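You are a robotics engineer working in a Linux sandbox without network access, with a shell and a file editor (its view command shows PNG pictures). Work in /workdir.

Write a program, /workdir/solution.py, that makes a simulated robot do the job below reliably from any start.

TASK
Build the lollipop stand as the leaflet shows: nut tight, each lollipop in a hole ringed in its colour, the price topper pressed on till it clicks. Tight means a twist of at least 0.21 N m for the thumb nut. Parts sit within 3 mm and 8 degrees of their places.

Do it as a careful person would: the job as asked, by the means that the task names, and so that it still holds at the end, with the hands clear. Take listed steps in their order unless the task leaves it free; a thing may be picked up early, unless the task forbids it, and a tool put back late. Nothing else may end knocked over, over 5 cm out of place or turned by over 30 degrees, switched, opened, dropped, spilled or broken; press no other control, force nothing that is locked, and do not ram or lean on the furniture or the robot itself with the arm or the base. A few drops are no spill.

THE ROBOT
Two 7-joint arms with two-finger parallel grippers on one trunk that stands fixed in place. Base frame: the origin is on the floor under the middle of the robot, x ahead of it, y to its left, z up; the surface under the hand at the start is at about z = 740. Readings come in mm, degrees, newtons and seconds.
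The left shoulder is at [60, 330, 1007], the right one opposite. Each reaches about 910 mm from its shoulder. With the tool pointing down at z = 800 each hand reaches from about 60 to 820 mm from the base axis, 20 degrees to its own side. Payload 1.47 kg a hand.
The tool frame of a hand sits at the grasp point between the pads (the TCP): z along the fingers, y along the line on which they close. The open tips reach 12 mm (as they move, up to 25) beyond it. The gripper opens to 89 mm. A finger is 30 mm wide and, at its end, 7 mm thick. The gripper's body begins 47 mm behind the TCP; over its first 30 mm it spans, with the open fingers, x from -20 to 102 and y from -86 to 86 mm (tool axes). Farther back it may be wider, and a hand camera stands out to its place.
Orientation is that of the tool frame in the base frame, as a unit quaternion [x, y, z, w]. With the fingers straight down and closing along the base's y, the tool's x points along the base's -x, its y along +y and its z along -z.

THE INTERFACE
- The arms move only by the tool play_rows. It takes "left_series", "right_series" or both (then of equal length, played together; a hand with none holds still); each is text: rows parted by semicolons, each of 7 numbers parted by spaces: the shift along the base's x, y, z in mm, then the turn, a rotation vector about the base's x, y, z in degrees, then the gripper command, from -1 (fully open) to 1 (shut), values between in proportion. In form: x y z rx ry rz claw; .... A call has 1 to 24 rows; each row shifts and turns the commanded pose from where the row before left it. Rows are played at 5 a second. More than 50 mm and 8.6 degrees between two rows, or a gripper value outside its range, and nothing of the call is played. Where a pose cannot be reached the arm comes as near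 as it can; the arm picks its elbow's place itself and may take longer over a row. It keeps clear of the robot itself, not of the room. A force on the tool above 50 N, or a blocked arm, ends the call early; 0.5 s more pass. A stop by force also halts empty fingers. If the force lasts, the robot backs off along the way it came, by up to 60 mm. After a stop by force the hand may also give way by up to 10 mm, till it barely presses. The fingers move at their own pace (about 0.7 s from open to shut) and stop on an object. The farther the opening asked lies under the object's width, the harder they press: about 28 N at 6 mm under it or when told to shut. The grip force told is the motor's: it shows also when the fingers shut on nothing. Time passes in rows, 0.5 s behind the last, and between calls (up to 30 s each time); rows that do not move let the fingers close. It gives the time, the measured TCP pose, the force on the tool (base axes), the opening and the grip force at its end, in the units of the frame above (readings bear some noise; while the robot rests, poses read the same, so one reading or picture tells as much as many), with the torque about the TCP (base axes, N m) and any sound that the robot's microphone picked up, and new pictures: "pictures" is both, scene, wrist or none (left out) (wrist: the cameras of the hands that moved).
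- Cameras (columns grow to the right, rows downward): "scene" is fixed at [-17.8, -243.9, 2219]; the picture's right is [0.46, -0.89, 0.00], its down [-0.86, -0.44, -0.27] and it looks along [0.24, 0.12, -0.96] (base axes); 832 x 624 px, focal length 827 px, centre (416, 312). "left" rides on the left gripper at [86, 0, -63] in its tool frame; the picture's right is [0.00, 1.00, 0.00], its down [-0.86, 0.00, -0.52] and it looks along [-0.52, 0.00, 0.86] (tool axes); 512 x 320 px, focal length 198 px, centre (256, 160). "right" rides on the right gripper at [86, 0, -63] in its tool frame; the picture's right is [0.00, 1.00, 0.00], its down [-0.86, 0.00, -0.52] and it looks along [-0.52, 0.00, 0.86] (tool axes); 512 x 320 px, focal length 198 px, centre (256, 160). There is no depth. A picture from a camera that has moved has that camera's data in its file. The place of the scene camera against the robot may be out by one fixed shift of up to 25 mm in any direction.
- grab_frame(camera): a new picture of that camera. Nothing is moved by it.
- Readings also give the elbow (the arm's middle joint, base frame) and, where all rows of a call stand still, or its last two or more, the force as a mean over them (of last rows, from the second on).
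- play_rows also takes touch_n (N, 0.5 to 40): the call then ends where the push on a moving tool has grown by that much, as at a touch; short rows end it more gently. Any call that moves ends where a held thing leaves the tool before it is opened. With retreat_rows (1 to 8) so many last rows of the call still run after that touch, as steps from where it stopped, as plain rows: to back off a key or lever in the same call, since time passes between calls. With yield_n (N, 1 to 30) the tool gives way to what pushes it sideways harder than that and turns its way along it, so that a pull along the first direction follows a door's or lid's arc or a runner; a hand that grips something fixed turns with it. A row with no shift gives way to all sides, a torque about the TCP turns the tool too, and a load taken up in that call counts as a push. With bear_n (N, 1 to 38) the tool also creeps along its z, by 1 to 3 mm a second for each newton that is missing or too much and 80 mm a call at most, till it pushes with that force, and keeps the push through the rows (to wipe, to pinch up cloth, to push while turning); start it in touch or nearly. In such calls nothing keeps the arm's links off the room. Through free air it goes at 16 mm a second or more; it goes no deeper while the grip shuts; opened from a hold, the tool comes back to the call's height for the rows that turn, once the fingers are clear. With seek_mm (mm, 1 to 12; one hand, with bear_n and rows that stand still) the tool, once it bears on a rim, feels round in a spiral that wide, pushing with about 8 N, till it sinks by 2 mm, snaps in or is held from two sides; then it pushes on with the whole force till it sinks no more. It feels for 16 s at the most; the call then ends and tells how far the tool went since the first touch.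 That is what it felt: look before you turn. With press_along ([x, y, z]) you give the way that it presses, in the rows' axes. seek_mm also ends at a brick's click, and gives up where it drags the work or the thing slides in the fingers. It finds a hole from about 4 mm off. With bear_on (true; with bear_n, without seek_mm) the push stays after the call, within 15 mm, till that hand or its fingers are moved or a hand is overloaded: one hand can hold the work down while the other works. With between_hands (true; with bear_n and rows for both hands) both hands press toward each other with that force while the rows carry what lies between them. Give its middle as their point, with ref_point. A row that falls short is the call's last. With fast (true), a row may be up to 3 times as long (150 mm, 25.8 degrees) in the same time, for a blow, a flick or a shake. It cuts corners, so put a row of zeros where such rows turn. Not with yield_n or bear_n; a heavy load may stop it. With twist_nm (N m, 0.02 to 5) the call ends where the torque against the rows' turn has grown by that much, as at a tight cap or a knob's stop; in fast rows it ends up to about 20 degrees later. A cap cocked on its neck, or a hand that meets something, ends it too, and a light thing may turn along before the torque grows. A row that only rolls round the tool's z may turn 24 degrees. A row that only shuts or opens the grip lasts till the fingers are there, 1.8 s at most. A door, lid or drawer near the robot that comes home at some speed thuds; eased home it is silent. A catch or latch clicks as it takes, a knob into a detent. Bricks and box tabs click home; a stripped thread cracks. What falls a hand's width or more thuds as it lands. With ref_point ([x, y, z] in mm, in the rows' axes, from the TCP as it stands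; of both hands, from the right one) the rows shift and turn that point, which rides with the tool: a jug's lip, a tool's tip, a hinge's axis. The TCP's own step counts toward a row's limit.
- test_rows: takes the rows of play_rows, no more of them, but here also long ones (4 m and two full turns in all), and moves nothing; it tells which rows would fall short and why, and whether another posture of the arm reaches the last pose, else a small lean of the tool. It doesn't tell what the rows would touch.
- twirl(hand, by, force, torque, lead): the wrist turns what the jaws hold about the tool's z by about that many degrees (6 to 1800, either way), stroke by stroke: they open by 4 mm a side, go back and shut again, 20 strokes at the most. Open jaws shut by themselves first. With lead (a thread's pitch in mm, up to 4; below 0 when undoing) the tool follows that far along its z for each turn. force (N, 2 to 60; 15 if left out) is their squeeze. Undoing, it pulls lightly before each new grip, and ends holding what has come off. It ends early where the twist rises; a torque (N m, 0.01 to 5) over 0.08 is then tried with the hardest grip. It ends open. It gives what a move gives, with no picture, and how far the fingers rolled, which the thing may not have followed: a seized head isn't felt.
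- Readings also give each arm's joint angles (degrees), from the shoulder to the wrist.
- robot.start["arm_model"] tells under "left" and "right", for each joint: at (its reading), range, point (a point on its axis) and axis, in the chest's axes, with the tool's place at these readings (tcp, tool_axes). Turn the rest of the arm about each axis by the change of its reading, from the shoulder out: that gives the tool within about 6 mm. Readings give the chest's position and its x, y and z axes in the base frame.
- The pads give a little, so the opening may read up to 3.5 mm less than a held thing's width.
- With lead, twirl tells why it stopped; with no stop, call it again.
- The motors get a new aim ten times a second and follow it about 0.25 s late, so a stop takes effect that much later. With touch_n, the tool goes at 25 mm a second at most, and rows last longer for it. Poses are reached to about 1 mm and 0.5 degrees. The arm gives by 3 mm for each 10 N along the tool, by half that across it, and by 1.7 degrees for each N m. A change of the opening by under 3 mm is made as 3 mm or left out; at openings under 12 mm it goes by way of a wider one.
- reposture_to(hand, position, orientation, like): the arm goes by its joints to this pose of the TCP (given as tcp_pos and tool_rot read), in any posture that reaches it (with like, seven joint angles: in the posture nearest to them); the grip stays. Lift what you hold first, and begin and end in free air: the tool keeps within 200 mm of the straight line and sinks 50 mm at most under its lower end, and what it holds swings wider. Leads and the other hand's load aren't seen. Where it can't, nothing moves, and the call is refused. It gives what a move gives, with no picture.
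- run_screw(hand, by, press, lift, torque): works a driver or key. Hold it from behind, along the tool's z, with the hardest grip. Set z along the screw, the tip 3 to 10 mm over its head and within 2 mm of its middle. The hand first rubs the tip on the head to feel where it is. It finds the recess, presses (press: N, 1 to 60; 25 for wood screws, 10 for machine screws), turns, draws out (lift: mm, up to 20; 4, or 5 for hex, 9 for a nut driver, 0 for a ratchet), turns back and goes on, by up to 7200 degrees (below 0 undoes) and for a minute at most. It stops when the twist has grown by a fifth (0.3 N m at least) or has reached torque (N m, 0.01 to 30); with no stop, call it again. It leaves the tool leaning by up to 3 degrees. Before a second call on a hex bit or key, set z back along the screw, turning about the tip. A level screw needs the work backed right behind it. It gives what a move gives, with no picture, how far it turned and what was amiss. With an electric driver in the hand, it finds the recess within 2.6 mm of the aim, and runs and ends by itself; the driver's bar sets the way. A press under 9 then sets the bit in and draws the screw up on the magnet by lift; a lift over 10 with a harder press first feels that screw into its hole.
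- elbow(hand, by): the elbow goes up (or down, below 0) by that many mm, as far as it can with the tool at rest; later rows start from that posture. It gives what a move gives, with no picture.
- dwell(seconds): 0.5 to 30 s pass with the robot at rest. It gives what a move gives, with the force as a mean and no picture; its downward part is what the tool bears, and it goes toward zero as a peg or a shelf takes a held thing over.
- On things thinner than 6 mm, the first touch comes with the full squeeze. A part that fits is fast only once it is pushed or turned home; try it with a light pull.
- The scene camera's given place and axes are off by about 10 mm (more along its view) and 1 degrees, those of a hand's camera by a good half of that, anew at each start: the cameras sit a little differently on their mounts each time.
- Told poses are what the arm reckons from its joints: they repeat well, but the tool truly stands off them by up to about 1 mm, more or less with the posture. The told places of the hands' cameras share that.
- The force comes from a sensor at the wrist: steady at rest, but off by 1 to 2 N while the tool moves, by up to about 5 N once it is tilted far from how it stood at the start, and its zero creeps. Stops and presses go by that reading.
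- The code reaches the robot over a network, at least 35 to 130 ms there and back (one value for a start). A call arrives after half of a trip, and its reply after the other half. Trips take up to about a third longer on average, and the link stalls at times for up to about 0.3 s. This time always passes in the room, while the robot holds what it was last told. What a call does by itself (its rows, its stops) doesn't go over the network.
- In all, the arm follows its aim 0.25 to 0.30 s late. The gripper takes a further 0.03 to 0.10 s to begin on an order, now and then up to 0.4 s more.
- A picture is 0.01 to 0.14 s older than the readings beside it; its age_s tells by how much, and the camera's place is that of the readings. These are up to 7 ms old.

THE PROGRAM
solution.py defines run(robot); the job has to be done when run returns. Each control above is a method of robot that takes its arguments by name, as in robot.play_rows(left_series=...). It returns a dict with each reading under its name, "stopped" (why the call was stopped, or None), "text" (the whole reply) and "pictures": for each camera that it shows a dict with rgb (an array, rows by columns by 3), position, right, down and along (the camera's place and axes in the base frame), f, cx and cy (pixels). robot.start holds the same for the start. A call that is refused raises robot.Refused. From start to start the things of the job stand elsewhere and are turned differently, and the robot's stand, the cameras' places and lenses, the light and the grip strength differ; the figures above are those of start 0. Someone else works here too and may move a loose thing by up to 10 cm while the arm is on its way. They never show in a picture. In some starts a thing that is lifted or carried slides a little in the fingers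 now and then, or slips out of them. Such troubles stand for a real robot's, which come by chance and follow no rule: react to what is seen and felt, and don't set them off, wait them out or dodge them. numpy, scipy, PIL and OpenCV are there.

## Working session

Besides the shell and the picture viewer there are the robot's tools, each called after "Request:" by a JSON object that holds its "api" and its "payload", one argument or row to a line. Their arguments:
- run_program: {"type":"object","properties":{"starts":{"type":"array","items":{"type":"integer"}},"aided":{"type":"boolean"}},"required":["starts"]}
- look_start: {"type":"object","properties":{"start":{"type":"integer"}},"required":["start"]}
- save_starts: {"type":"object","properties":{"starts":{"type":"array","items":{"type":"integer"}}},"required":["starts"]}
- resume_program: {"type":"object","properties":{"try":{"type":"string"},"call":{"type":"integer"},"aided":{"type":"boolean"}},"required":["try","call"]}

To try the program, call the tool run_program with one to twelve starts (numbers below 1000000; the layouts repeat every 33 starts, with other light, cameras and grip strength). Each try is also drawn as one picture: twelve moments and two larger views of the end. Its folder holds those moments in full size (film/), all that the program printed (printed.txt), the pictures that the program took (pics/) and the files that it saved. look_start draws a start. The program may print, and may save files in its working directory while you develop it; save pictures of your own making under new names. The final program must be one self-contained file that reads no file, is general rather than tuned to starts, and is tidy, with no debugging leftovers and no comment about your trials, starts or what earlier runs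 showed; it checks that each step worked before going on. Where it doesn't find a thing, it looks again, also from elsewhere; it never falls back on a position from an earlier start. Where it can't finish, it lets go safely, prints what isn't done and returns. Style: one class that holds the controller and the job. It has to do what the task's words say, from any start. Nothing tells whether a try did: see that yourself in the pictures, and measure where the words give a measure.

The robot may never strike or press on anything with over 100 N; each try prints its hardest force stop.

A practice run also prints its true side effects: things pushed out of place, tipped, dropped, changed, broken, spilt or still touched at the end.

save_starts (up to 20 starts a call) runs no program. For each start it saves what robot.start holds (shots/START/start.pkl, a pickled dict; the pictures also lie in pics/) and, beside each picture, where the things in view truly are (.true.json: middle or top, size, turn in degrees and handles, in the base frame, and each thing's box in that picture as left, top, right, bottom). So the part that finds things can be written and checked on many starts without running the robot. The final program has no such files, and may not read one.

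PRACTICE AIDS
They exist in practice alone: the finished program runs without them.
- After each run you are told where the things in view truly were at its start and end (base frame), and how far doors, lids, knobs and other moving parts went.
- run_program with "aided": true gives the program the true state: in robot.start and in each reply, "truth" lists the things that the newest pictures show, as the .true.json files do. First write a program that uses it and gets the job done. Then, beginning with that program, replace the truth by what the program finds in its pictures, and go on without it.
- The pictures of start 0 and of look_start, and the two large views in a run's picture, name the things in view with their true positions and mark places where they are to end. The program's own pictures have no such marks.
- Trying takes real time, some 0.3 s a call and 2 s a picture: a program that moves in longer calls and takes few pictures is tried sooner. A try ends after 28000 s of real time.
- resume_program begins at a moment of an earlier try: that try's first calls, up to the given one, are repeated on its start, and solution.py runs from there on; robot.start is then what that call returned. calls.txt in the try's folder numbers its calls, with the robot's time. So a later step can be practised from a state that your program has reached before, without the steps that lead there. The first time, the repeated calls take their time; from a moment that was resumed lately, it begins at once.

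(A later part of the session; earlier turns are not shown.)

Request:
{"api": "run_program", "payload": {
  "starts": [236,208,209,210,211,212,213,214,215,216,217,218]
}}

```text
start 236: the program ran to its end; ended at 1408 s after 771 calls; force stops 0; side effects: none; picture: runs/053_start236/film.png
truly, at the start (base frame, mm): stand foot middle [531.0, 128.0, 828.0], turned -179.0 degrees; large tier middle [475.0, 319.0, 761.0], turned -85.0 degrees; small tier middle [297.0, 431.0, 759.0], turned -96.0 degrees; spacer middle [677.0, 431.0, 751.0], turned -90.0 degrees; spacer middle [612.0, 259.0, 751.0], turned -24.0 degrees; collar middle [315.0, 310.0, 744.0], turned -60.0 degrees; red lollipop middle [220.0, -200.0, 742.0], turned 78.0 degrees; red lollipop middle [296.0, -167.0, 748.0], turned 34.0 degrees; red lollipop middle [405.0, 52.0, 748.0], turned -16.0 degrees; red lollipop middle [652.0, -369.0, 748.0], turned -168.0 degrees; green lollipop middle [486.0, -376.0, 748.0], turned 90.0 degrees; green lollipop middle [702.0, -145.0, 748.0], turned -65.0 degrees; green lollipop middle [244.0, -271.0, 748.0], turned -23.0 degrees; green lollipop middle [594.0, -389.0, 759.0], turned 8.0 degrees; yellow lollipop middle [613.0, -152.0, 748.0], turned 9.0 degrees; yellow lollipop middle [383.0, -191.0, 748.0], turned 55.0 degrees
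truly, at the end (base frame, mm): stand foot middle [522.0, 41.0, 828.0], turned -176.0 degrees; large tier middle [522.0, 41.0, 799.0], turned -86.0 degrees; small tier middle [522.0, 40.0, 861.0], turned -86.0 degrees; collar middle [522.0, 41.0, 884.0], turned -59.0 degrees; red lollipop middle [445.0, 35.0, 829.0], turned -26.0 degrees; red lollipop middle [514.0, 119.0, 829.0], turned 179.0 degrees; red lollipop middle [530.0, -38.0, 829.0], turned -5.0 degrees; red lollipop middle [600.0, 49.0, 829.0], turned 85.0 degrees; green lollipop middle [471.0, -18.0, 829.0], turned -48.0 degrees; green lollipop middle [572.0, 98.0, 829.0], turned 138.0 degrees; green lollipop middle [464.0, 92.0, 829.0], turned -145.0 degrees; green lollipop middle [581.0, -8.0, 829.0], turned 44.0 degrees; yellow lollipop middle [492.0, 7.0, 893.0], turned -43.0 degrees; yellow lollipop middle [553.0, 17.0, 893.0], turned 31.0 degrees; yellow lollipop middle [491.0, 71.0, 893.0], turned -34.0 degrees; yellow lollipop middle [548.0, 75.0, 893.0], turned 30.0 degrees
The stand is built.
calls 771 t 1407.7 cpu 108 stack 8 planted 12 tight True

start 208: the program ran to its end; ended at 1527 s after 826 calls; force stops 0; side effects: none; picture: runs/053_start208/film.png
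truly, at the start (base frame, mm): stand foot middle [470.0, 150.0, 828.0], turned -90.0 degrees; large tier middle [451.0, 374.0, 761.0], turned 85.0 degrees; small tier middle [408.0, 631.0, 759.0], turned -37.0 degrees; spacer middle [594.0, 286.0, 751.0], turned 63.0 degrees; spacer middle [643.0, 455.0, 751.0], turned -37.0 degrees; collar middle [346.0, 142.0, 744.0], turned -11.0 degrees; red lollipop middle [240.0, 40.0, 748.0], turned -14.0 degrees; red lollipop middle [621.0, 10.0, 748.0], turned -135.0 degrees; red lollipop middle [699.0, -250.0, 748.0], turned -46.0 degrees; red lollipop middle [402.0, -304.0, 748.0], turned 65.0 degrees; green lollipop middle [497.0, -361.0, 748.0], turned 76.0 degrees; green lollipop middle [424.0, -146.0, 748.0], turned 92.0 degrees; green lollipop middle [466.0, 18.0, 748.0], turned 9.0 degrees; green lollipop middle [571.0, -364.0, 748.0], turned -152.0 degrees; yellow lollipop middle [362.0, 61.0, 748.0], turned 53.0 degrees; yellow lollipop middle [730.0, -320.0, 748.0], turned -136.0 degrees
truly, at the end (base frame, mm): stand foot middle [470.0, 150.0, 828.0], turned -90.0 degrees; large tier middle [470.0, 150.0, 799.0], turned 88.0 degrees; small tier middle [470.0, 150.0, 861.0], turned -3.0 degrees; collar middle [470.0, 151.0, 884.0], turned -34.0 degrees; red lollipop middle [547.0, 151.0, 829.0], turned 90.0 degrees; red lollipop middle [470.0, 227.0, 829.0], turned 178.0 degrees; red lollipop middle [468.0, 73.0, 829.0], turned 3.0 degrees; red lollipop middle [388.0, 152.0, 829.0], turned -107.0 degrees; green lollipop middle [416.0, 96.0, 829.0], turned -49.0 degrees; green lollipop middle [414.0, 212.0, 829.0], turned -135.0 degrees; green lollipop middle [521.0, 92.0, 829.0], turned 40.0 degrees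; green lollipop middle [525.0, 203.0, 829.0], turned 134.0 degrees; yellow lollipop middle [499.0, 181.0, 893.0], turned 35.0 degrees; yellow lollipop middle [444.0, 183.0, 893.0], turned -29.0 degrees; yellow lollipop middle [494.0, 119.0, 893.0], turned 33.0 degrees; yellow lollipop middle [441.0, 124.0, 893.0], turned -24.0 degrees
[702 plant] Setback: the yellow lollipop does not go into its hole.
The stand is built.
calls 826 t 1527.3 cpu 126 stack 8 planted 12 tight True

start 209: the program ran to its end; ended at 1317 s after 759 calls; force stops 0; side effects: none; picture: runs/053_start209/film.png
truly, at the start (base frame, mm): stand foot middle [434.0, 199.0, 828.0], turned -138.0 degrees; large tier middle [498.0, 527.0, 761.0], turned 24.0 degrees; small tier middle [271.0, 452.0, 759.0], turned 68.0 degrees; spacer middle [555.0, 702.0, 751.0], turned -98.0 degrees; spacer middle [570.0, 327.0, 751.0], turned 79.0 degrees; collar middle [606.0, 140.0, 744.0], turned -176.0 degrees; red lollipop middle [576.0, -329.0, 748.0], turned -163.0 degrees; red lollipop middle [685.0, -159.0, 748.0], turned -129.0 degrees; red lollipop middle [565.0, -272.0, 748.0], turned 134.0 degrees; red lollipop middle [396.0, -291.0, 748.0], turned -100.0 degrees; green lollipop middle [333.0, -298.0, 748.0], turned -123.0 degrees; green lollipop middle [401.0, 85.0, 748.0], turned -82.0 degrees; green lollipop middle [435.0, -307.0, 748.0], turned -68.0 degrees; green lollipop middle [507.0, -281.0, 748.0], turned -49.0 degrees; yellow lollipop middle [564.0, 64.0, 748.0], turned 13.0 degrees; yellow lollipop middle [628.0, -270.0, 748.0], turned -75.0 degrees
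truly, at the end (base frame, mm): large tier middle [481.0, 228.0, 799.0], turned 38.0 degrees; small tier middle [481.0, 228.0, 861.0], turned 36.0 degrees; collar middle [482.0, 227.0, 884.0], turned -176.0 degrees; red lollipop middle [529.0, 167.0, 829.0], turned 29.0 degrees; red lollipop middle [542.0, 276.0, 829.0], turned 119.0 degrees; red lollipop middle [434.0, 288.0, 829.0], turned 90.0 degrees; red lollipop middle [420.0, 181.0, 829.0], turned -41.0 degrees; green lollipop middle [405.0, 237.0, 829.0], turned -99.0 degrees; green lollipop middle [470.0, 152.0, 829.0], turned -14.0 degrees; green lollipop middle [491.0, 304.0, 829.0], turned 177.0 degrees; green lollipop middle [559.0, 218.0, 829.0], turned 87.0 degrees; yellow lollipop middle [471.0, 189.0, 893.0], turned 45.0 degrees; yellow lollipop middle [524.0, 224.0, 893.0], turned 17.0 degrees; yellow lollipop middle [436.0, 231.0, 893.0], turned 142.0 degrees; yellow lollipop middle [485.0, 272.0, 893.0], turned 45.0 degrees; thumb nut middle [481.0, 228.0, 896.0], turned 108.0 degrees
The stand is built.
calls 759 t 1317.1 cpu 102 stack 8 planted 12 tight True

start 210: the program ran to its end; ended at 1564 s after 825 calls; force stops 0; side effects: none; picture: runs/053_start210/film.png
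truly, at the start (base frame, mm): stand foot middle [569.0, 62.0, 828.0], turned -76.0 degrees; large tier middle [574.0, 278.0, 761.0], turned 88.0 degrees; small tier middle [767.0, 401.0, 759.0], turned -133.0 degrees; spacer middle [644.0, 469.0, 751.0], turned -43.0 degrees; spacer middle [674.0, 548.0, 751.0], turned -91.0 degrees; collar middle [362.0, 70.0, 744.0], turned -150.0 degrees; red lollipop middle [556.0, -446.0, 750.0], turned -11.0 degrees; red lollipop middle [405.0, -68.0, 748.0], turned 166.0 degrees; red lollipop middle [405.0, -150.0, 748.0], turned -19.0 degrees; red lollipop middle [613.0, -192.0, 748.0], turned 73.0 degrees; green lollipop middle [415.0, -481.0, 748.0], turned 171.0 degrees; green lollipop middle [593.0, -34.0, 754.0], turned 1.0 degrees; green lollipop middle [511.0, -83.0, 748.0], turned -174.0 degrees; green lollipop middle [643.0, -252.0, 748.0], turned -109.0 degrees; yellow lollipop middle [675.0, -138.0, 748.0], turned 25.0 degrees; yellow lollipop middle [590.0, -116.0, 748.0], turned 134.0 degrees
truly, at the end (base frame, mm): large tier middle [569.0, 62.0, 799.0], turned 105.0 degrees; small tier middle [569.0, 62.0, 861.0], turned -163.0 degrees; collar middle [568.0, 62.0, 884.0], turned -145.0 degrees; red lollipop middle [643.0, 83.0, 829.0], turned 127.0 degrees; red lollipop middle [548.0, 136.0, 829.0], turned -165.0 degrees; red lollipop middle [494.0, 42.0, 829.0], turned -59.0 degrees; red lollipop middle [592.0, -13.0, 829.0], turned 15.0 degrees; green lollipop middle [636.0, 24.0, 829.0], turned 58.0 degrees; green lollipop middle [531.0, -5.0, 829.0], turned -32.0 degrees; green lollipop middle [502.0, 99.0, 829.0], turned 60.0 degrees; green lollipop middle [607.0, 128.0, 829.0], turned 150.0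 degrees; yellow lollipop middle [588.0, 100.0, 893.0], turned 42.0 degrees; yellow lollipop middle [534.0, 78.0, 893.0], turned 133.0 degrees; yellow lollipop middle [604.0, 45.0, 893.0], turned 15.0 degrees; yellow lollipop middle [548.0, 29.0, 893.0], turned 28.0 degrees; thumb nut middle [569.0, 62.0, 896.0], turned -36.0 degrees
[140 pick] Setback: the collar has slipped out of the left hand.
[322 pick] Setback: the red has slipped out of the right hand.
[416 hand_over] Setback: the green has slipped out of the left hand.
[749 pick] Setback: the topper has slipped out of the right hand.
The stand is built.
calls 825 t 1563.8 cpu 141 stack 8 planted 12 tight True

start 211: the program ran to its end; ended at 1724 s after 814 calls; force stops 0; side effects: lolly cherry on the floor; picture: runs/053_start211/film.png
truly, at the start (base frame, mm): stand foot middle [593.0, -77.0, 828.0], turned -154.0 degrees; large tier middle [545.0, 179.0, 761.0], turned -89.0 degrees; small tier middle [794.0, 295.0, 759.0], turned -158.0 degrees; spacer middle [366.0, 239.0, 751.0], turned 57.0 degrees; spacer middle [606.0, 421.0, 751.0], turned 51.0 degrees; collar middle [435.0, 330.0, 744.0], turned 101.0 degrees; red lollipop middle [354.0, -512.0, 748.0], turned -84.0 degrees; red lollipop middle [747.0, -477.0, 748.0], turned -48.0 degrees; red lollipop middle [371.0, -309.0, 748.0], turned 138.0 degrees; red lollipop middle [615.0, -517.0, 748.0], turned 134.0 degrees; green lollipop middle [461.0, -330.0, 748.0], turned -119.0 degrees; green lollipop middle [548.0, -210.0, 748.0], turned 69.0 degrees; green lollipop middle [290.0, -369.0, 746.0], turned 103.0 degrees; green lollipop middle [423.0, -178.0, 748.0], turned 1.0 degrees; yellow lollipop middle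 [350.0, -95.0, 748.0], turned -82.0 degrees; yellow lollipop middle [646.0, -546.0, 748.0], turned 63.0 degrees
truly, at the end (base frame, mm): stand foot middle [593.0, -77.0, 828.0], turned -154.0 degrees; large tier middle [593.0, -77.0, 799.0], turned -65.0 degrees; small tier middle [593.0, -77.0, 861.0], turned -155.0 degrees; spacer middle [593.0, -77.0, 831.0], turned 57.0 degrees; collar middle [593.0, -77.0, 884.0], turned 102.0 degrees; red lollipop middle [278.0, 748.0, 8.0], turned 118.0 degrees; red lollipop middle [662.0, -44.0, 829.0], turned 106.0 degrees; red lollipop middle [519.0, -111.0, 829.0], turned -63.0 degrees; red lollipop middle [699.0, -91.0, 748.0], turned -166.0 degrees; green lollipop middle [461.0, -330.0, 748.0], turned -119.0 degrees; green lollipop middle [548.0, -210.0, 748.0], turned 69.0 degrees; green lollipop middle [290.0, -369.0, 746.0], turned 103.0 degrees; green lollipop middle [423.0, -178.0, 748.0], turned 1.0 degrees; yellow lollipop middle [350.0, -95.0, 748.0], turned -82.0 degrees; yellow lollipop middle [646.0, -546.0, 748.0], turned 63.0 degrees; yellow lollipop middle [650.0, -277.0, 748.0], turned -18.0 degrees
[317 plant] Setback: the left hand finds no way to where it is needed.
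[440 plant] Setback: the red has slipped out of the right hand.
[505 relocate] Setback: no hand can take the red.
[568 relocate] Setback: no hand can take the red.
[627 relocate] Setback: no hand can take the red.
[692 relocate] Setback: no hand can take the red.
[749 relocate] Setback: no hand can take the red.
[811 relocate] Setback: no hand can take the red.
Stopping: no hand can take the red.
Not done: stand 2 red lollipop(s); stand 4 green lollipop(s); stand 4 yellow lollipop(s); press the topper on.
calls 814 t 1724.0 cpu 249 stack 7 planted 2 tight True

start 212: the program ran to its end; ended at 1585 s after 824 calls; force stops 0; side effects: none; picture: runs/053_start212/film.png
truly, at the start (base frame, mm): stand foot middle [488.0, 81.0, 828.0], turned -30.0 degrees; large tier middle [521.0, 403.0, 761.0], turned -92.0 degrees; small tier middle [385.0, 633.0, 759.0], turned 39.0 degrees; spacer middle [752.0, 440.0, 751.0], turned 0.0 degrees; spacer middle [306.0, 283.0, 751.0], turned 5.0 degrees; collar middle [561.0, 250.0, 744.0], turned 140.0 degrees; red lollipop middle [476.0, -335.0, 748.0], turned 174.0 degrees; red lollipop middle [323.0, -94.0, 748.0], turned -91.0 degrees; red lollipop middle [686.0, -266.0, 748.0], turned 137.0 degrees; red lollipop middle [278.0, -51.0, 748.0], turned 138.0 degrees; green lollipop middle [244.0, 46.0, 748.0], turned -10.0 degrees; green lollipop middle [379.0, -342.0, 748.0], turned -29.0 degrees; green lollipop middle [522.0, -348.0, 748.0], turned -112.0 degrees; green lollipop middle [601.0, -30.0, 748.0], turned -9.0 degrees; yellow lollipop middle [610.0, -93.0, 748.0], turned -62.0 degrees; yellow lollipop middle [647.0, -178.0, 748.0], turned -5.0 degrees
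truly, at the end (base frame, mm): stand foot middle [488.0, 81.0, 828.0], turned -30.0 degrees; large tier middle [488.0, 81.0, 799.0], turned -120.0 degrees; small tier middle [488.0, 81.0, 861.0], turned 60.0 degrees; collar middle [488.0, 81.0, 884.0], turned 134.0 degrees; red lollipop middle [421.0, 121.0, 829.0], turned 118.0 degrees; red lollipop middle [556.0, 45.0, 829.0], turned 60.0 degrees; red lollipop middle [444.0, 11.0, 829.0], turned -26.0 degrees; red lollipop middle [531.0, 150.0, 829.0], turned 147.0 degrees; green lollipop middle [565.0, 101.0, 829.0], turned 164.0 degrees; green lollipop middle [468.0, 155.0, 829.0], turned -159.0 degrees; green lollipop middle [508.0, 5.0, 829.0], turned 8.0 degrees; green lollipop middle [413.0, 62.0, 829.0], turned -62.0 degrees; yellow lollipop middle [525.0, 94.0, 893.0], turned 70.0 degrees; yellow lollipop middle [498.0, 38.0, 893.0], turned 137.0 degrees; yellow lollipop middle [474.0, 123.0, 893.0], turned 78.0 degrees; yellow lollipop middle [448.0, 68.0, 893.0], turned 167.0 degrees
[55 pick] Setback: the fingers did not close on the large tier.
[78 pick] Setback: the large tier has slipped out of the left hand.
[161 pick] Setback: the collar has slipped out of the left hand.
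[680 hand_over] Setback: the yellow has slipped out of the left hand.
The stand is built.
calls 824 t 1584.8 cpu 142 stack 8 planted 12 tight True

start 213: the program ran to its end; ended at 1397 s after 727 calls; force stops 0; side effects: none; picture: runs/053_start213/film.png
truly, at the start (base frame, mm): stand foot middle [497.0, -27.0, 828.0], turned -64.0 degrees; large tier middle [592.0, 197.0, 761.0], turned 97.0 degrees; small tier middle [644.0, 424.0, 759.0], turned 173.0 degrees; spacer middle [813.0, 365.0, 751.0], turned 134.0 degrees; spacer middle [387.0, 347.0, 751.0], turned -98.0 degrees; collar middle [365.0, 82.0, 744.0], turned -118.0 degrees; red lollipop middle [571.0, -449.0, 748.0], turned 49.0 degrees; red lollipop middle [391.0, -403.0, 748.0], turned -77.0 degrees; red lollipop middle [753.0, -237.0, 748.0], turned -108.0 degrees; red lollipop middle [657.0, -246.0, 748.0], turned -71.0 degrees; green lollipop middle [498.0, -425.0, 748.0], turned 28.0 degrees; green lollipop middle [702.0, -205.0, 748.0], turned -96.0 degrees; green lollipop middle [448.0, -471.0, 748.0], turned 152.0 degrees; green lollipop middle [438.0, -176.0, 748.0], turned 81.0 degrees; yellow lollipop middle [678.0, -64.0, 748.0], turned -112.0 degrees; yellow lollipop middle [510.0, -239.0, 748.0], turned 41.0 degrees
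truly, at the end (base frame, mm): stand foot middle [497.0, -27.0, 828.0], turned -64.0 degrees; large tier middle [498.0, -27.0, 799.0], turned 116.0 degrees; small tier middle [497.0, -28.0, 861.0], turned -154.0 degrees; collar middle [498.0, -28.0, 884.0], turned -119.0 degrees; red lollipop middle [567.0, 6.0, 829.0], turned 118.0 degrees; red lollipop middle [464.0, 42.0, 829.0], turned -148.0 degrees; red lollipop middle [535.0, -102.0, 829.0], turned 29.0 degrees; red lollipop middle [429.0, -62.0, 829.0], turned -61.0 degrees; green lollipop middle [523.0, 47.0, 829.0], turned 149.0 degrees; green lollipop middle [474.0, -104.0, 829.0], turned -14.0 degrees; green lollipop middle [573.0, -53.0, 829.0], turned 73.0 degrees; green lollipop middle [425.0, -1.0, 829.0], turned -123.0 degrees; yellow lollipop middle [487.0, -66.0, 893.0], turned -44.0 degrees; yellow lollipop middle [510.0, 13.0, 893.0], turned 45.0 degrees; yellow lollipop middle [461.0, -13.0, 893.0], turned -50.0 degrees; yellow lollipop middle [535.0, -39.0, 893.0], turned 121.0 degrees
The stand is built.
calls 727 t 1396.9 cpu 101 stack 8 planted 12 tight True

start 214: the program ran to its end; ended at 1665 s after 832 calls; force stops 0; side effects: none; picture: runs/053_start214/film.png
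truly, at the start (base frame, mm): stand foot middle [521.0, 18.0, 828.0], turned -174.0 degrees; large tier middle [508.0, 256.0, 761.0], turned -91.0 degrees; small tier middle [449.0, 443.0, 759.0], turned -110.0 degrees; spacer middle [664.0, 384.0, 751.0], turned 97.0 degrees; spacer middle [669.0, 327.0, 751.0], turned 61.0 degrees; collar middle [375.0, 56.0, 744.0], turned -93.0 degrees; red lollipop middle [458.0, -104.0, 748.0], turned 32.0 degrees; red lollipop middle [346.0, -292.0, 748.0], turned -171.0 degrees; red lollipop middle [432.0, -553.0, 748.0], turned 85.0 degrees; red lollipop middle [311.0, -567.0, 748.0], turned 169.0 degrees; green lollipop middle [308.0, -166.0, 748.0], turned -16.0 degrees; green lollipop middle [516.0, -121.0, 748.0], turned 73.0 degrees; green lollipop middle [250.0, -245.0, 748.0], turned 46.0 degrees; green lollipop middle [371.0, -392.0, 767.0], turned 10.0 degrees; yellow lollipop middle [415.0, -491.0, 765.0], turned -30.0 degrees; yellow lollipop middle [633.0, -209.0, 748.0], turned -23.0 degrees
truly, at the end (base frame, mm): stand foot middle [521.0, 18.0, 828.0], turned -174.0 degrees; large tier middle [521.0, 18.0, 799.0], turned -84.0 degrees; small tier middle [521.0, 18.0, 861.0], turned -84.0 degrees; collar middle [521.0, 19.0, 884.0], turned -94.0 degrees; red lollipop middle [444.0, 10.0, 829.0], turned -92.0 degrees; red lollipop middle [512.0, 95.0, 829.0], turned -176.0 degrees; red lollipop middle [599.0, 27.0, 829.0], turned 82.0 degrees; red lollipop middle [530.0, -58.0, 829.0], turned -64.0 degrees; green lollipop middle [459.0, 65.0, 829.0], turned -139.0 degrees; green lollipop middle [581.0, -30.0, 829.0], turned 62.0 degrees; green lollipop middle [572.0, 77.0, 829.0], turned 129.0 degrees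; green lollipop middle [473.0, -42.0, 829.0], turned 22.0 degrees; yellow lollipop middle [554.0, -7.0, 893.0], turned 17.0 degrees; yellow lollipop middle [497.0, -12.0, 893.0], turned -44.0 degrees; yellow lollipop middle [487.0, 45.0, 893.0], turned 103.0 degrees; yellow lollipop middle [545.0, 54.0, 893.0], turned -19.0 degrees
[132 pick] Setback: the nut has slipped out of the left hand.
[194 plant] Setback: the red has slipped out of the left hand.
[637 pick] Setback: the yellow has slipped out of the right hand.
[700 lay_down] Setback: the yellow has slipped out of the right hand.
The stand is built.
calls 832 t 1664.5 cpu 137 stack 8 planted 12 tight True

start 215: the program ran to its end; ended at 1545 s after 786 calls; force stops 0; side effects: none; picture: runs/053_start215/film.png
truly, at the start (base frame, mm): stand foot middle [431.0, 121.0, 828.0], turned -86.0 degrees; large tier middle [624.0, 253.0, 761.0], turned -93.0 degrees; small tier middle [608.0, 471.0, 759.0], turned -78.0 degrees; spacer middle [785.0, 430.0, 751.0], turned 137.0 degrees; spacer middle [418.0, 456.0, 751.0], turned 78.0 degrees; collar middle [371.0, 295.0, 744.0], turned 81.0 degrees; red lollipop middle [372.0, -22.0, 748.0], turned -135.0 degrees; red lollipop middle [561.0, 7.0, 748.0], turned 3.0 degrees; red lollipop middle [564.0, -406.0, 748.0], turned 69.0 degrees; red lollipop middle [696.0, -24.0, 748.0], turned 32.0 degrees; green lollipop middle [678.0, -208.0, 748.0], turned -168.0 degrees; green lollipop middle [453.0, -392.0, 748.0], turned 59.0 degrees; green lollipop middle [504.0, -176.0, 748.0], turned -127.0 degrees; green lollipop middle [716.0, 4.0, 748.0], turned -162.0 degrees; yellow lollipop middle [672.0, -93.0, 748.0], turned 39.0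 degrees; yellow lollipop middle [382.0, -370.0, 748.0], turned 44.0 degrees
truly, at the end (base frame, mm): stand foot middle [431.0, 121.0, 828.0], turned -87.0 degrees; large tier middle [431.0, 121.0, 799.0], turned -89.0 degrees; small tier middle [431.0, 121.0, 861.0], turned -88.0 degrees; collar middle [431.0, 121.0, 884.0], turned 83.0 degrees; red lollipop middle [430.0, 200.0, 829.0], turned -177.0 degrees; red lollipop middle [433.0, 45.0, 829.0], turned -1.0 degrees; red lollipop middle [354.0, 120.0, 829.0], turned -114.0 degrees; red lollipop middle [507.0, 124.0, 829.0], turned 91.0 degrees; green lollipop middle [377.0, 66.0, 829.0], turned -57.0 degrees; green lollipop middle [486.0, 68.0, 829.0], turned 43.0 degrees; green lollipop middle [375.0, 174.0, 829.0], turned -140.0 degrees; green lollipop middle [485.0, 178.0, 829.0], turned 141.0 degrees; yellow lollipop middle [397.0, 148.0, 893.0], turned -115.0 degrees; yellow lollipop middle [401.0, 93.0, 893.0], turned 38.0 degrees; yellow lollipop middle [460.0, 95.0, 893.0], turned 67.0 degrees; yellow lollipop middle [457.0, 154.0, 893.0], turned 40.0 degrees
[47 pick] Setback: the fingers did not close on the large tier.
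[513 hand_over] Setback: the yellow has slipped out of the right hand.
[575 pick] Setback: the yellow has slipped out of the left hand.
The stand is built.
calls 786 t 1544.6 cpu 123 stack 8 planted 12 tight True

start 216: the program ran to its end; ended at 1402 s after 737 calls; force stops 0; side effects: none; picture: runs/053_start216/film.png
truly, at the start (base frame, mm): stand foot middle [546.0, 236.0, 828.0], turned 66.0 degrees; large tier middle [540.0, 435.0, 761.0], turned -90.0 degrees; small tier middle [354.0, 351.0, 759.0], turned -126.0 degrees; spacer middle [365.0, 687.0, 751.0], turned 154.0 degrees; spacer middle [766.0, 414.0, 751.0], turned 170.0 degrees; collar middle [403.0, 107.0, 744.0], turned -120.0 degrees; red lollipop middle [316.0, -202.0, 748.0], turned 17.0 degrees; red lollipop middle [614.0, -56.0, 748.0], turned -32.0 degrees; red lollipop middle [412.0, -100.0, 748.0], turned 66.0 degrees; red lollipop middle [639.0, 75.0, 748.0], turned 0.0 degrees; green lollipop middle [374.0, -56.0, 748.0], turned 76.0 degrees; green lollipop middle [515.0, 28.0, 748.0], turned 101.0 degrees; green lollipop middle [703.0, -279.0, 748.0], turned 47.0 degrees; green lollipop middle [543.0, -62.0, 756.0], turned -41.0 degrees; yellow lollipop middle [553.0, -246.0, 759.0], turned 67.0 degrees; yellow lollipop middle [291.0, -101.0, 748.0], turned -154.0 degrees
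truly, at the end (base frame, mm): large tier middle [546.0, 235.0, 799.0], turned -112.0 degrees; small tier middle [546.0, 236.0, 861.0], turned -112.0 degrees; collar middle [546.0, 235.0, 884.0], turned -120.0 degrees; red lollipop middle [515.0, 166.0, 829.0], turned -22.0 degrees; red lollipop middle [618.0, 207.0, 829.0], turned 59.0 degrees; red lollipop middle [468.0, 264.0, 829.0], turned 154.0 degrees; red lollipop middle [580.0, 311.0, 829.0], turned 153.0 degrees; green lollipop middle [475.0, 206.0, 829.0], turned -59.0 degrees; green lollipop middle [577.0, 165.0, 829.0], turned 15.0 degrees; green lollipop middle [617.0, 267.0, 829.0], turned 106.0 degrees; green lollipop middle [514.0, 305.0, 829.0], turned -89.0 degrees; yellow lollipop middle [585.0, 255.0, 893.0], turned 48.0 degrees; yellow lollipop middle [509.0, 223.0, 893.0], turned -18.0 degrees; yellow lollipop middle [565.0, 199.0, 893.0], turned -9.0 degrees; yellow lollipop middle [533.0, 277.0, 893.0], turned 77.0 degrees; thumb nut middle [546.0, 236.0, 896.0], turned 58.0 degrees
The stand is built.
calls 737 t 1401.5 cpu 111 stack 8 planted 12 tight True

start 217: the program ran to its end; ended at 1338 s after 712 calls; force stops 0; side effects: none; picture: runs/053_start217/film.png
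truly, at the start (base frame, mm): stand foot middle [499.0, 187.0, 828.0], turned -97.0 degrees; large tier middle [583.0, 396.0, 761.0], turned 97.0 degrees; small tier middle [450.0, 707.0, 759.0], turned -176.0 degrees; spacer middle [672.0, 533.0, 751.0], turned 81.0 degrees; spacer middle [428.0, 561.0, 751.0], turned 27.0 degrees; collar middle [405.0, 411.0, 744.0], turned 0.0 degrees; red lollipop middle [447.0, -78.0, 748.0], turned 176.0 degrees; red lollipop middle [445.0, 105.0, 748.0], turned 26.0 degrees; red lollipop middle [641.0, -91.0, 748.0], turned -88.0 degrees; red lollipop middle [551.0, -261.0, 748.0], turned -69.0 degrees; green lollipop middle [331.0, -172.0, 748.0], turned -10.0 degrees; green lollipop middle [697.0, -233.0, 748.0], turned 140.0 degrees; green lollipop middle [629.0, 111.0, 748.0], turned 88.0 degrees; green lollipop middle [340.0, -74.0, 748.0], turned 159.0 degrees; yellow lollipop middle [385.0, 15.0, 748.0], turned 5.0 degrees; yellow lollipop middle [288.0, -13.0, 748.0], turned 29.0 degrees
truly, at the end (base frame, mm): large tier middle [499.0, 187.0, 799.0], turned 83.0 degrees; small tier middle [499.0, 187.0, 861.0], turned 173.0 degrees; collar middle [499.0, 187.0, 884.0], turned -2.0 degrees; red lollipop middle [577.0, 177.0, 829.0], turned 75.0 degrees; red lollipop middle [507.0, 263.0, 829.0], turned 170.0 degrees; red lollipop middle [489.0, 110.0, 829.0], turned -32.0 degrees; green lollipop middle [451.0, 247.0, 829.0], turned -52.0 degrees; green lollipop middle [561.0, 235.0, 829.0], turned 110.0 degrees; green lollipop middle [438.0, 140.0, 829.0], turned -45.0 degrees; green lollipop middle [546.0, 126.0, 829.0], turned 45.0 degrees; yellow lollipop middle [532.0, 217.0, 893.0], turned 2.0 degrees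; yellow lollipop middle [462.0, 162.0, 893.0], turned 34.0 degrees; yellow lollipop middle [521.0, 155.0, 893.0], turned 65.0 degrees; yellow lollipop middle [473.0, 224.0, 893.0], turned -34.0 degrees; thumb nut middle [499.0, 187.0, 896.0], turned 31.0 degrees; price topper middle [499.0, 187.0, 957.0], turned 84.0 degrees
The stand is built.
calls 712 t 1337.7 cpu 101 stack 8 planted 12 tight True

start 218: the program ran to its end; ended at 1410 s after 686 calls; force stops 0; side effects: none; picture: runs/053_start218/film.png
truly, at the start (base frame, mm): stand foot middle [408.0, -49.0, 828.0], turned 179.0 degrees; large tier middle [525.0, 236.0, 761.0], turned -92.0 degrees; small tier middle [418.0, 531.0, 759.0], turned 170.0 degrees; spacer middle [671.0, 369.0, 751.0], turned -169.0 degrees; spacer middle [676.0, 246.0, 751.0], turned -29.0 degrees; collar middle [300.0, 146.0, 744.0], turned 107.0 degrees; red lollipop middle [390.0, -202.0, 748.0], turned -144.0 degrees; red lollipop middle [246.0, -501.0, 748.0], turned -172.0 degrees; red lollipop middle [705.0, -440.0, 748.0], turned -12.0 degrees; red lollipop middle [308.0, -522.0, 748.0], turned 169.0 degrees; green lollipop middle [357.0, -264.0, 748.0], turned 69.0 degrees; green lollipop middle [557.0, -252.0, 748.0], turned 163.0 degrees; green lollipop middle [678.0, -309.0, 748.0], turned 119.0 degrees; green lollipop middle [319.0, -222.0, 748.0], turned 157.0 degrees; yellow lollipop middle [572.0, -352.0, 748.0], turned -92.0 degrees; yellow lollipop middle [289.0, -152.0, 748.0], turned 164.0 degrees
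truly, at the end (base frame, mm): stand foot middle [408.0, -49.0, 828.0], turned 178.0 degrees; large tier middle [408.0, -50.0, 799.0], turned -92.0 degrees; small tier middle [408.0, -49.0, 861.0], turned 177.0 degrees; collar middle [409.0, -50.0, 884.0], turned 106.0 degrees; red lollipop middle [411.0, 28.0, 829.0], turned -174.0 degrees; red lollipop middle [487.0, -52.0, 829.0], turned 90.0 degrees; red lollipop middle [331.0, -46.0, 829.0], turned -78.0 degrees; red lollipop middle [406.0, -126.0, 829.0], turned 0.0 degrees; green lollipop middle [356.0, 6.0, 829.0], turned -136.0 degrees; green lollipop middle [353.0, -103.0, 829.0], turned -45.0 degrees; green lollipop middle [465.0, 2.0, 829.0], turned 138.0 degrees; green lollipop middle [461.0, -105.0, 829.0], turned 47.0 degrees; yellow lollipop middle [438.0, -18.0, 893.0], turned -78.0 degrees; yellow lollipop middle [436.0, -76.0, 893.0], turned 36.0 degrees; yellow lollipop middle [376.0, -19.0, 893.0], turned 105.0 degrees; yellow lollipop middle [380.0, -76.0, 893.0], turned -61.0 degrees
The stand is built.
calls 686 t 1410.2 cpu 96 stack 8 planted 12 tight True
```

```bash
cd /workdir; sed -n '/^ *2[7-9][0-9] /,$p' runs/053_start211/log.txt | sed -n '1,110p' | cut -c1-230 | grep -v "^      \(green\|yellow\)"
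```

```text
   270  590.3  r1   l [585.1,266.6,874.4] g24.8 F[0.4,-0.9,0.1] J[-14,21,8,111,39,59,61] e1263 
   271  591.3  r1   r [584.8,206.9,847.3] g25.8 F[-0.6,0.1,0.7] J[28,51,18,74,26,36,108] e1153 
   272  592.6  r3   r [584.5,171.0,896.0] g25.8 F[-0.7,-0.4,0.2] J[24,42,19,81,27,39,107] e1191 
   276  598.2  r19   r [310.3,-558.7,1041.1] g25.8 F[-0.7,-0.1,0.4] J[-18,-29,-19,130,-9,78,2] e1287 
   => hand_over ['red[ 0.  0. 15.] az180 el80 s0.89'] cpu1.7
   277 test left hand would fall short: row 21, 22 (row 21: the arm is stretched; short by 41.0 mm and 15.0 degrees; another posture of the arm reaches the last pose)
   278 test left hand would fall short: row 19, 20 (row 19: the arm is stretched; short by 20.0 mm and 7.0 degrees; another posture of the arm reaches the last pose)
   280 test left hand would fall short: row 18, 19, 20, 21, 22, 23 (row 18: the arm is stretched; short by 13.0 mm and 4.0 degrees; another posture of the arm reaches the last pose)
   281 test left hand would fall short: row 17, 18, 19, 20 (row 17: the arm is stretched; short by 12.0 mm and 4.0 degrees; another posture of the arm reaches the last pose)
   283 test left hand would fall short: row 16, 17, 18, 19, 20, 21, 22, 23 (row 16: the arm is stretched; short by 17.0 mm and 6.0 degrees; another posture of the arm reaches the last pose)
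   284 test left hand would fall short: row 14, 15, 16, 17, 18, 19, 20, 21, 22, 23 (row 14: the arm is stretched; short by 17.0 mm and 6.0 degrees; another posture of the arm reaches the last pose)
   285 test left hand would fall short: row 22 (row 22: the arm is stretched; short by 11.0 mm and 3.0 degrees; another posture of the arm reaches the last pose)
   286 test left hand would fall short: row 20 (row 20: the arm is stretched; short by 12.0 mm and 3.0 degrees; another posture of the arm reaches the last pose)
   287 test left hand would fall short: row 21, 22 (row 21: the arm is stretched; short by 32.0 mm and 9.0 degrees; another posture of the arm reaches the last pose)
   288 test left hand would fall short: row 19, 20 (row 19: the arm is stretched; short by 3.0 mm and 1.0 degrees; another posture of the arm reaches the last pose)
   289 test left hand would fall short: row 20, 21, 22, 23 (row 20: the arm is stretched; short by 28.0 mm and 7.0 degrees; another posture of the arm reaches the last pose)
   290 test left hand would fall short: row 19, 20 (row 19: the arm is stretched; short by 28.0 mm and 7.0 degrees; another posture of the arm reaches the last pose)
   291 test left hand would fall short: row 18, 19, 20, 21, 22, 23 (row 18: the arm is stretched; short by 4.0 mm and 1.0 degrees; another posture of the arm reaches the last pose)
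   292 test left hand would fall short: row 16, 17, 18, 19, 20, 21, 22, 23 (row 16: the arm is stretched; short by 4.0 mm and 1.0 degrees; another posture of the arm reaches the last pose)
   293  609.2  r24   l [621.4,-106.6,997.1] g24.8 F[-0.1,-0.1,-0.1] J[23,47,27,50,-14,76,-3] e1171 
   294  610.4  r3  [pic] l [626.2,-154.4,947.2] g24.8 F[3.1,-9.8,24.1] J[30,58,26,39,-19,74,-15] e1122 
   295 test left hand would fall short: row 2, 3 (row 2: the arm is stretched; short by 32.0 mm and 0.0 degrees; another posture of the arm reaches the last pose)
   296 test left hand would fall short: row 2, 3 (row 2: the arm is stretched; short by 32.0 mm and 0.0 degrees; another posture of the arm reaches the last pose)
   297 test left hand would fall short: row 1, 2, 3, 4 (row 1: the arm is stretched; short by 5.0 mm and 0.0 degrees; another posture of the arm reaches the last pose)
   298 test left hand would fall short: row 1, 2, 3, 4 (row 1: the arm is stretched; short by 5.0 mm and 0.0 degrees; another posture of the arm reaches the last pose)
   301  619.9  r24   l [308.6,411.1,1091.9] g24.8 F[0.1,0.0,-0.6] J[-14,-40,-4,130,0,92,-3] e1264 
   302  620.7  r1   l [308.2,411.0,1120.0] g24.8 F[0.1,0.0,-0.4] J[-14,-39,-4,125,0,96,-3] e1268 
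   303  622.0 reposture_to r0   l [309.9,559.6,1040.3] g24.8 F[0.1,-0.4,-0.3] M[0.06,0.02,0.0] J[-43,-27,0,131,0,77,-8] e1292 
   304 test left hand would fall short: row 19 (row 19: the arm is stretched; short by 41.0 mm and 5.0 degrees; another posture of the arm reaches the last pose)
   305 test left hand would fall short: row 18 (row 18: the arm is stretched; short by 41.0 mm and 5.0 degrees; another posture of the arm reaches the last pose)
   306 test left hand would fall short: row 19, 20 (row 19: the arm is stretched; short by 33.0 mm and 4.0 degrees; another posture of the arm reaches the last pose)
   307 test left hand would fall short: row 17, 18 (row 17: the arm is stretched; short by 33.0 mm and 4.0 degrees; another posture of the arm reaches the last pose)
   308 test left hand would fall short: row 18, 19, 20, 21, 22, 23 (row 18: the arm is stretched; short by 34.0 mm and 4.0 degrees; another posture of the arm reaches the last pose)
   309 test left hand would fall short: row 16, 17, 18 (row 16: the arm is stretched; short by 34.0 mm and 4.0 degrees; another posture of the arm reaches the last pose)
   310 test left hand would fall short: row 22 (row 22: the arm is stretched; short by 12.0 mm and 1.0 degrees; another posture of the arm reaches the last pose)
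   311 test left hand would fall short: row 22 (row 22: the arm is stretched; short by 12.0 mm and 1.0 degrees; another posture of the arm reaches the last pose)
   312 test left hand would fall short: row 21, 22 (row 21: the arm is stretched; short by 36.0 mm and 3.0 degrees; another posture of the arm reaches the last pose)
   313 test left hand would fall short: row 21, 22 (row 21: the arm is stretched; short by 36.0 mm and 3.0 degrees; another posture of the arm reaches the last pose)
   314 test left hand would fall short: row 20, 21, 22 (row 20: the arm is stretched; short by 24.0 mm and 2.0 degrees; another posture of the arm reaches the last pose)
   315 test left hand would fall short: row 20, 21, 22 (row 20: the arm is stretched; short by 24.0 mm and 2.0 degrees; another posture of the arm reaches the last pose)
   316 test left hand would fall short: row 19, 20, 21, 22, 23 (row 19: the arm is stretched; short by 20.0 mm and 2.0 degrees; another posture of the arm reaches the last pose)
   317 test left hand would fall short: row 18, 19, 20, 21, 22, 23 (row 18: the arm is stretched; short by 20.0 mm and 2.0 degrees; another posture of the arm reaches the last pose)
!! SETBACK the left hand finds no way to where it is needed
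# free_hands @317
   318  628.5  r1   r [309.3,-559.0,1041.1] g40.8 F[-0.5,-0.2,0.3] J[-18,-29,-19,130,-9,78,2] e1287 
## lay_down left @318
   320  635.6  r16   l [546.5,650.2,864.3] g24.8 F[0.2,0.9,-2.2] J[-15,66,5,50,-56,112,131] e1079 
   321  636.8  r3   l [546.5,650.2,803.7] g24.8 F[0.5,0.7,-1.2] J[-15,73,4,47,-54,109,134] e1045 
   322  638.8  r7 touch_n=2.5  l [545.8,650.4,782.8] g24.8 F[0.3,0.7,-1.6] M[0.11,0.18,0.1] J[-14,76,3,45,-54,109,135] e1029 
   323  640.5  r1   l [546.3,649.0,782.4] g42.8 F[0.6,0.6,-1.7] J[-14,76,3,45,-54,109,135] e1029 
   324  641.7  r3   l [546.4,649.4,856.7] g42.8 F[0.0,0.8,-2.1] J[-15,66,6,50,-56,112,132] e1077 heard: thud
   => lay_down [] cpu2.6
   326  645.8  r16   l [310.1,559.4,1040.1] g42.8 F[-0.3,-0.1,-0.4] J[-46,-28,3,131,1,76,-8] e1291 heard: thud, thud, thud, thud
# survey @326
   327  649.0  r13  [pic] l [470.0,99.5,1009.8] g88.7 F[0.1,0.0,-0.4] M[0.02,-0.01,0.0] J[-58,-46,81,114,16,68,72] e1216 r [469.5,-499.4,1010.6] g88.7 F[-0.7,-0.5,-0.1] M[0.08,-0.1,-0.03] J[11,-10,-45,122,26,67,-100] e1302 
   328  651.0  r6  [pic] l [469.1,290.6,1010.2] g88.7 F[0.3,-0.5,-0.1] M[0.06,0.03,0.03] J[-50,-44,59,137,12,53,54] e1237 r [469.2,-309.1,1011.1] g88.7 F[-0.6,-0.2,0.3] M[0.01,-0.08,-0.03] J[15,-26,-22,140,23,51,-74] e1292 
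   329  653.0  r6  [pic] l [469.5,480.0,1010.8] g88.7 F[0.2,-0.1,-0.2] M[0.01,0.02,0.01] J[-60,-33,44,143,5,37,35] e1273 r [469.3,-119.4,1010.6] g88.7 F[-0.7,0.0,0.4] M[-0.02,-0.09,-0.04] J[24,-20,-2,139,26,37,-51] e1300 
   330  657.0  r17  [pic] l [568.7,560.2,1010.2] g88.7 F[-0.4,-0.6,0.3] M[0.08,-0.02,0.05] J[-55,18,22,93,25,74,-101] e1271 r [568.0,-39.5,1010.7] g88.7 F[-0.7,-0.3,0.4] M[0.06,-0.07,0.05] J[29,26,16,79,-37,86,111] e1248 
   331  659.0  r6  [pic] l [569.0,370.2,1010.7] g88.7 F[-0.6,-0.3,0.3] M[0.04,-0.04,0.05] J[-45,0,29,115,35,61,-92] e1300 r [568.3,-229.7,1010.9] g88.7 F[-0.9,-0.5,0.4] M[0.08,-0.11,0.07] J[14,4,9,110,-34,67,98] e1295 
   332  660.9  r6  [pic] l [568.7,179.2,1010.3] g88.7 F[-0.6,-0.6,0.3] M[0.09,-0.06,0.06] J[-31,-4,40,121,36,47,-73] e1302 r [568.0,-419.8,1010.8] g88.7 F[-0.7,-0.2,0.2] M[0.02,-0.08,0.04] J[2,-4,-3,121,-34,51,78] e1303 
   333  670.6  r11  [pic] l [338.4,520.9,1010.3] g88.7 F[-0.5,-0.7,0.3] M[0.09,-0.03,0.06] J[-55,-24,0,137,31,78,-113] e1296 r [338.2,-78.7,1010.7] g88.7 F[-0.9,-0.4,0.3] M[0.08,-0.1,0.06] J[24,-17,32,128,-22,76,111] e1300 
   334  672.6  r5  [pic] l [338.8,339.8,1009.8] g88.7 F[-0.4,-1.0,0.8] M[0.16,-0.01,0.08] J[-46,-55,14,155,43,80,-95] e1218 r [338.2,-259.5,1010.7] g88.7 F[-0.8,-0.3,0.0] M[0.04,-0.09,0.03] J[22,-46,12,152,-24,70,88] e1248 
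   335  674.3  r5  [pic] l [338.3,160.1,1010.0] g88.7 F[-0.1,-0.3,0.1] M[0.04,0.02,0.02] J[-31,-72,36,157,63,80,-70] e1137 r [338.3,-439.4,1010.9] g88.7 F[-0.6,-0.1,0.5] M[0.04,-0.04,0.03] J[11,-61,-15,160,-41,64,65] e1195 
   336  677.5  r11  [pic] l [448.7,59.8,1010.4] g88.7 F[-0.1,-0.7,0.1] M[0.07,0.0,0.04] J[-52,-73,69,124,53,68,21] e1109 r [448.8,-539.3,1010.8] g88.7 F[-1.0,-0.3,0.3] M[0.03,-0.11,-0.02] J[44,-62,-66,134,-43,57,-20] e1166 
   337  679.3  r5  [pic] l [448.6,240.7,1010.5] g88.7 F[0.2,-0.5,0.5] M[0.04,0.05,0.03] J[-51,-69,58,145,53,58,-2] e1139 r [448.2,-359.3,1010.9] g88.7 F[-0.8,-0.4,0.4] M[0.04,-0.09,0.0] J[46,-56,-49,150,-42,48,4] e1197 
   338  681.7  r5  [pic] l [449.1,419.8,1010.4] g88.7 F[0.0,0.0,0.1] M[-0.01,0.01,0.0] J[-64,-53,46,150,52,47,-29] e1211 r [448.8,-180.2,1010.9] g88.7 F[-0.9,-0.2,0.3] M[0.01,-0.11,-0.01] J[57,-38,-34,149,-38,38,29] e1264 
   339  687.8  r9  [pic] l [378.2,110.3,1010.4] g88.7 F[0.2,-0.6,0.9] M[0.07,0.09,0.05] J[-31,-76,57,146,56,64,-3] e1106 r [378.8,-489.6,1010.6] g88.7 F[-1.1,-0.1,0.3] M[0.02,-0.13,0.0] J[25,-70,-49,154,-48,57,6] e1142 
   340  690.4  r6  [pic] l [378.4,328.6,1010.4] g88.7 F[0.1,-0.8,0.3] M[0.09,0.04,0.07] J[-39,-69,32,162,46,58,-35] e1153 r [378.3,-270.9,1011.0] g88.7 F[-0.7,0.0,0.3] M[0.01,-0.08,-0.01] J[37,-59,-20,161,-37,52,40] e1200 
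   341  692.3  r6  [pic] l [378.5,549.8,1010.4] g88.7 F[0.2,-0.6,0.4] M[0.06,0.05,0.04] J[-54,-35,9,149,37,48,-66] e1277 r [377.8,-49.8,1010.9] g88.7 F[-0.4,-0.2,0.3] M[0.02,-0.03,0.02] J[46,-24,4,141,-30,47,68] e1296 
   342  695.1  r7  [pic] l [598.0,459.9,1010.0] g88.7 F[-0.2,-0.7,0.4] M[0.07,0.03,0.04] J[-47,-3,30,123,26,34,-45] e1302 r [597.7,-138.9,1011.0] g88.7 F[-0.9,-0.3,0.5] M[0.05,-0.09,0.03] J[33,2,-10,117,-27,38,51] e1298 
   343  697.5  r5  [pic] l [597.5,290.4,1011.0] g88.7 F[-0.2,-0.7,0.4] M[0.08,0.01,0.05] J[-43,-10,45,129,20,28,-21] e1302 r [598.8,-309.2,1011.1] g88.7 F[-0.9,-0.2,0.2] M[0.02,-0.12,0.02] J[24,-7,-20,128,-18,30,27] e1304 
   344  699.3  r5  [pic] l [597.7,119.5,1010.3] g88.7 F[-0.1,-0.6,0.5] M[0.07,0.03,0.04] J[-43,2,66,120,-18,30,26] e1299 r [598.5,-479.3,1011.1] g88.7 F[-0.8,-0.4,0.5] M[0.04,-0.08,0.04] J[18,-4,-34,125,2,28,-8] e1302 
   345  703.4 elbow r0 by=300  r [598.5,-479.3,1011.1] g88.7 F[-1.0,-0.2,0.2] J[18,-4,-34,125,2,28,-8] e1302 right hand out of reach, approached as far as the arm can: row 1
   347  705.6  r7   r [308.3,-559.0,1041.2] g88.7 F[-0.5,-0.1,0.1] J[2,-35,-34,130,-19,81,11] e1272 
   348  706.9 elbow r0 by=300  r [308.5,-558.7,1041.0] g88.7 F[-0.9,0.0,0.3] J[-22,-29,-16,130,-8,78,0] e1288 right hand out of reach, approached as far as the arm can: row 1
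   349  707.8 elbow r0 by=300  l [597.7,120.2,1010.4] g88.7 F[0.0,-0.7,0.6] J[-43,2,66,120,-18,30,26] e1299 left hand out of reach, approached as far as the arm can: row 1
   351  711.4  r14  [pic] l [653.9,63.9,852.7] g88.7 F[-0.4,-0.3,0.0] J[-16,50,44,84,-3,54,97] e1169 
   352  712.7 elbow r0 by=300  l [654.0,63.9,853.1] g88.7 F[-0.3,-1.1,0.0] J[2,42,18,83,22,56,83] e1192 left hand out of reach, approached as far as the arm can: row 1
   354  714.4  r5  [pic] l [673.9,36.4,874.6] g88.7 F[-0.3,0.0,-0.6] J[14,53,13,55,5,75,81] e1143 
   356  716.3  r5  [pic] l [648.4,86.7,852.9] g88.7 F[-0.1,0.3,-0.6] J[5,61,19,46,8,91,57] e1106 
   358  719.4  r8  [pic] l [616.5,72.9,875.3] g88.7 F[0.1,-0.2,-0.3] J[13,29,9,95,13,52,103] e1237 
   361  725.2  r24   l [475.1,0.9,878.8] g88.7 F[0.2,-0.3,0.0] J[14,10,29,126,-37,33,-28] e1287 
   362  727.8  r10  [pic] l [421.4,-26.4,852.7] g88.7 F[0.0,-0.5,0.4] J[19,13,34,129,-58,40,-74] e1283 
   363  728.7 elbow r0 by=300  l [421.5,-26.5,853.1] g88.7 F[-0.1,-0.6,0.4] J[19,13,34,128,-57,40,-74] e1283 left hand out of reach, approached as far as the arm can: row 1
   365  734.2  r24   l [491.5,43.1,853.0] g88.7 F[-0.2,-0.4,0.0] J[1,13,29,128,21,29,29] e1283 
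   366  736.6  r9  [pic] l [514.8,66.4,853.1] g88.7 F[-0.3,-0.1,-0.1] J[0,18,22,120,35,43,75] e1270 
   368  739.9  r13   l [309.8,563.8,1040.6] g88.7 F[0.4,-0.5,-0.3] J[-26,-28,-13,130,-7,77,-2] e1290 
   370  744.1  r13  [pic] r [637.0,-214.6,853.8] g88.7 F[-1.0,-0.1,0.3] J[-3,30,6,99,34,55,71] e1235 
   372  747.0  r7  [pic] r [634.3,-247.9,853.8] g88.7 F[-0.6,0.1,0.1] J[-6,45,8,72,17,84,45] e1179 
   374  749.3  r8  [pic] r [603.9,-228.5,875.8] g88.7 F[-0.6,-0.2,0.3] J[6,19,-1,110,20,49,92] e1267 
   376  755.5  r24   r [483.7,-123.3,936.3] g88.7 F[-0.9,-0.4,0.7] J[16,-9,13,138,-14,32,-46] e1304 
   377  758.5  r12  [pic] r [429.1,-74.5,853.7] g88.7 F[-1.0,0.0,0.2] J[20,-1,20,144,-56,27,-82] e1301 
   380  764.3  r24   r [450.8,-156.4,882.1] g88.7 F[-0.8,-0.3,0.3] J[18,-11,5,152,31,20,12] e1305 
   381  767.4  r13  [pic] r [462.0,-196.6,854.1] g88.7 F[-0.4,-0.3,0.4] J[10,-4,0,147,54,33,75] e1303 
   383  770.6  r11   r [304.9,-557.7,1042.5] g88.7 F[-0.4,-0.3,0.4] J[-10,-32,-26,130,-13,79,5] e1281 
   384  771.6  r2   r [305.5,-557.3,1119.7] g88.7 F[-0.7,-0.3,0.2] J[-9,-30,-24,117,-12,91,4] e1285 
   385  773.0 reposture_to r0   r [310.1,-559.6,1040.1] g88.7 F[-0.5,-0.3,0.7] M[0.05,-0.07,-0.01] J[-43,-27,0,131,0,76,-8] e1291 
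   => survey missing ['red'] planted 2 mounts {'left': array([-0.2, -4.9,  1.6, -0.2,  0.9, -0.4]), 'right': array([-1.1,  1.1, -1.3, -0.1,  0.1, -0.2])}
      foot[593.2 -76.4 740. ] yaw24.8 s0.97 st1.00
      block[ 505.  -433.5  740. ] yaw-0.1 s0.97 st1.00
      leaflet[729.7 -67.6 740. ] yaw-2.8 s0.52 st1.00
      peg block[ 530.  -278.8  740. ] yaw0.9 s0.79 st1.00
      topper[ 454.1 -173.   750.8] az-60 el3 s0.68 st1.00
      red[ 589.  -538.2  752.5] az42 el-7 s0.72 st0.42
```

```bash
cd /workdir && for r in 236 209; do echo == $r; grep -n "foot\[\|^# thread\|## pick" runs/053_start$r/log.txt | head -6 | cut -c1-150; grep "^TIGHT" runs/053_start$r/log.txt | head -2; done
```

```text
== 236
10:      foot[531.2 127.5 740. ] yaw-0.0 s0.99 st1.00
33:# thread spacer 16 (35,39) @7
55:   => sight_stand foot[522.3  40.4 740. ] yaw3.5 s0.99 (foot[522.3  40.4 740. ] yaw3.5 s0.99) [ 2.5  1.2 -6.2 -0.2 -0.4 -0. ] cpu1.1
56:## pick spacer[677.2 430.8 740. ] yaw-0.0 s0.92 grasp(left [679.5 443.5 770.5] lean[-34.5   6.1   0. ] yaw-100 o50 w29.7 c0.0) @36
68:   => check_stand foot[522.3  40.4 740. ] yaw3.5 s0.99 cpu0.0
86:   => check_stand foot[522.3  40.4 740. ] yaw3.5 s0.99 cpu0.0
TIGHT 58 lower/thread left foot* 7.4 2/2 ends 9.9 7.4
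TIGHT 59 lower/thread left foot* 6.5 7/7 ends 7.4 6.5
== 209
10:      foot[434.3 198.8 740. ] yaw0.0 s0.94 st1.00
33:# thread spacer 16 (35,39) @7
47:   => sight_stand foot[481.5 227.6 740. ] yaw38.2 s0.94 (foot[481.5 227.6 740. ] yaw38.2 s0.94) [-0.3 -5.6  3.1  0.1 -0.   0.1] cpu1.1
48:## pick spacer[569.6 327.1 740. ] yaw0.0 s0.78 grasp(left [574.  314.9 770.5] lean[32.9 12.   0. ] yaw110 o50 w29.7 c0.0) @28
58:   => check_stand foot[481.5 227.6 740. ] yaw38.2 s0.94 cpu0.0
75:   => check_stand foot[481.5 227.6 740. ] yaw38.2 s0.94 cpu0.0
TIGHT 45 lower/thread left foot* 6.2 2/2 ends 8.7 6.2
TIGHT 46 lower/thread left foot* 6.2 2/7 ends 6.2 6.2
```

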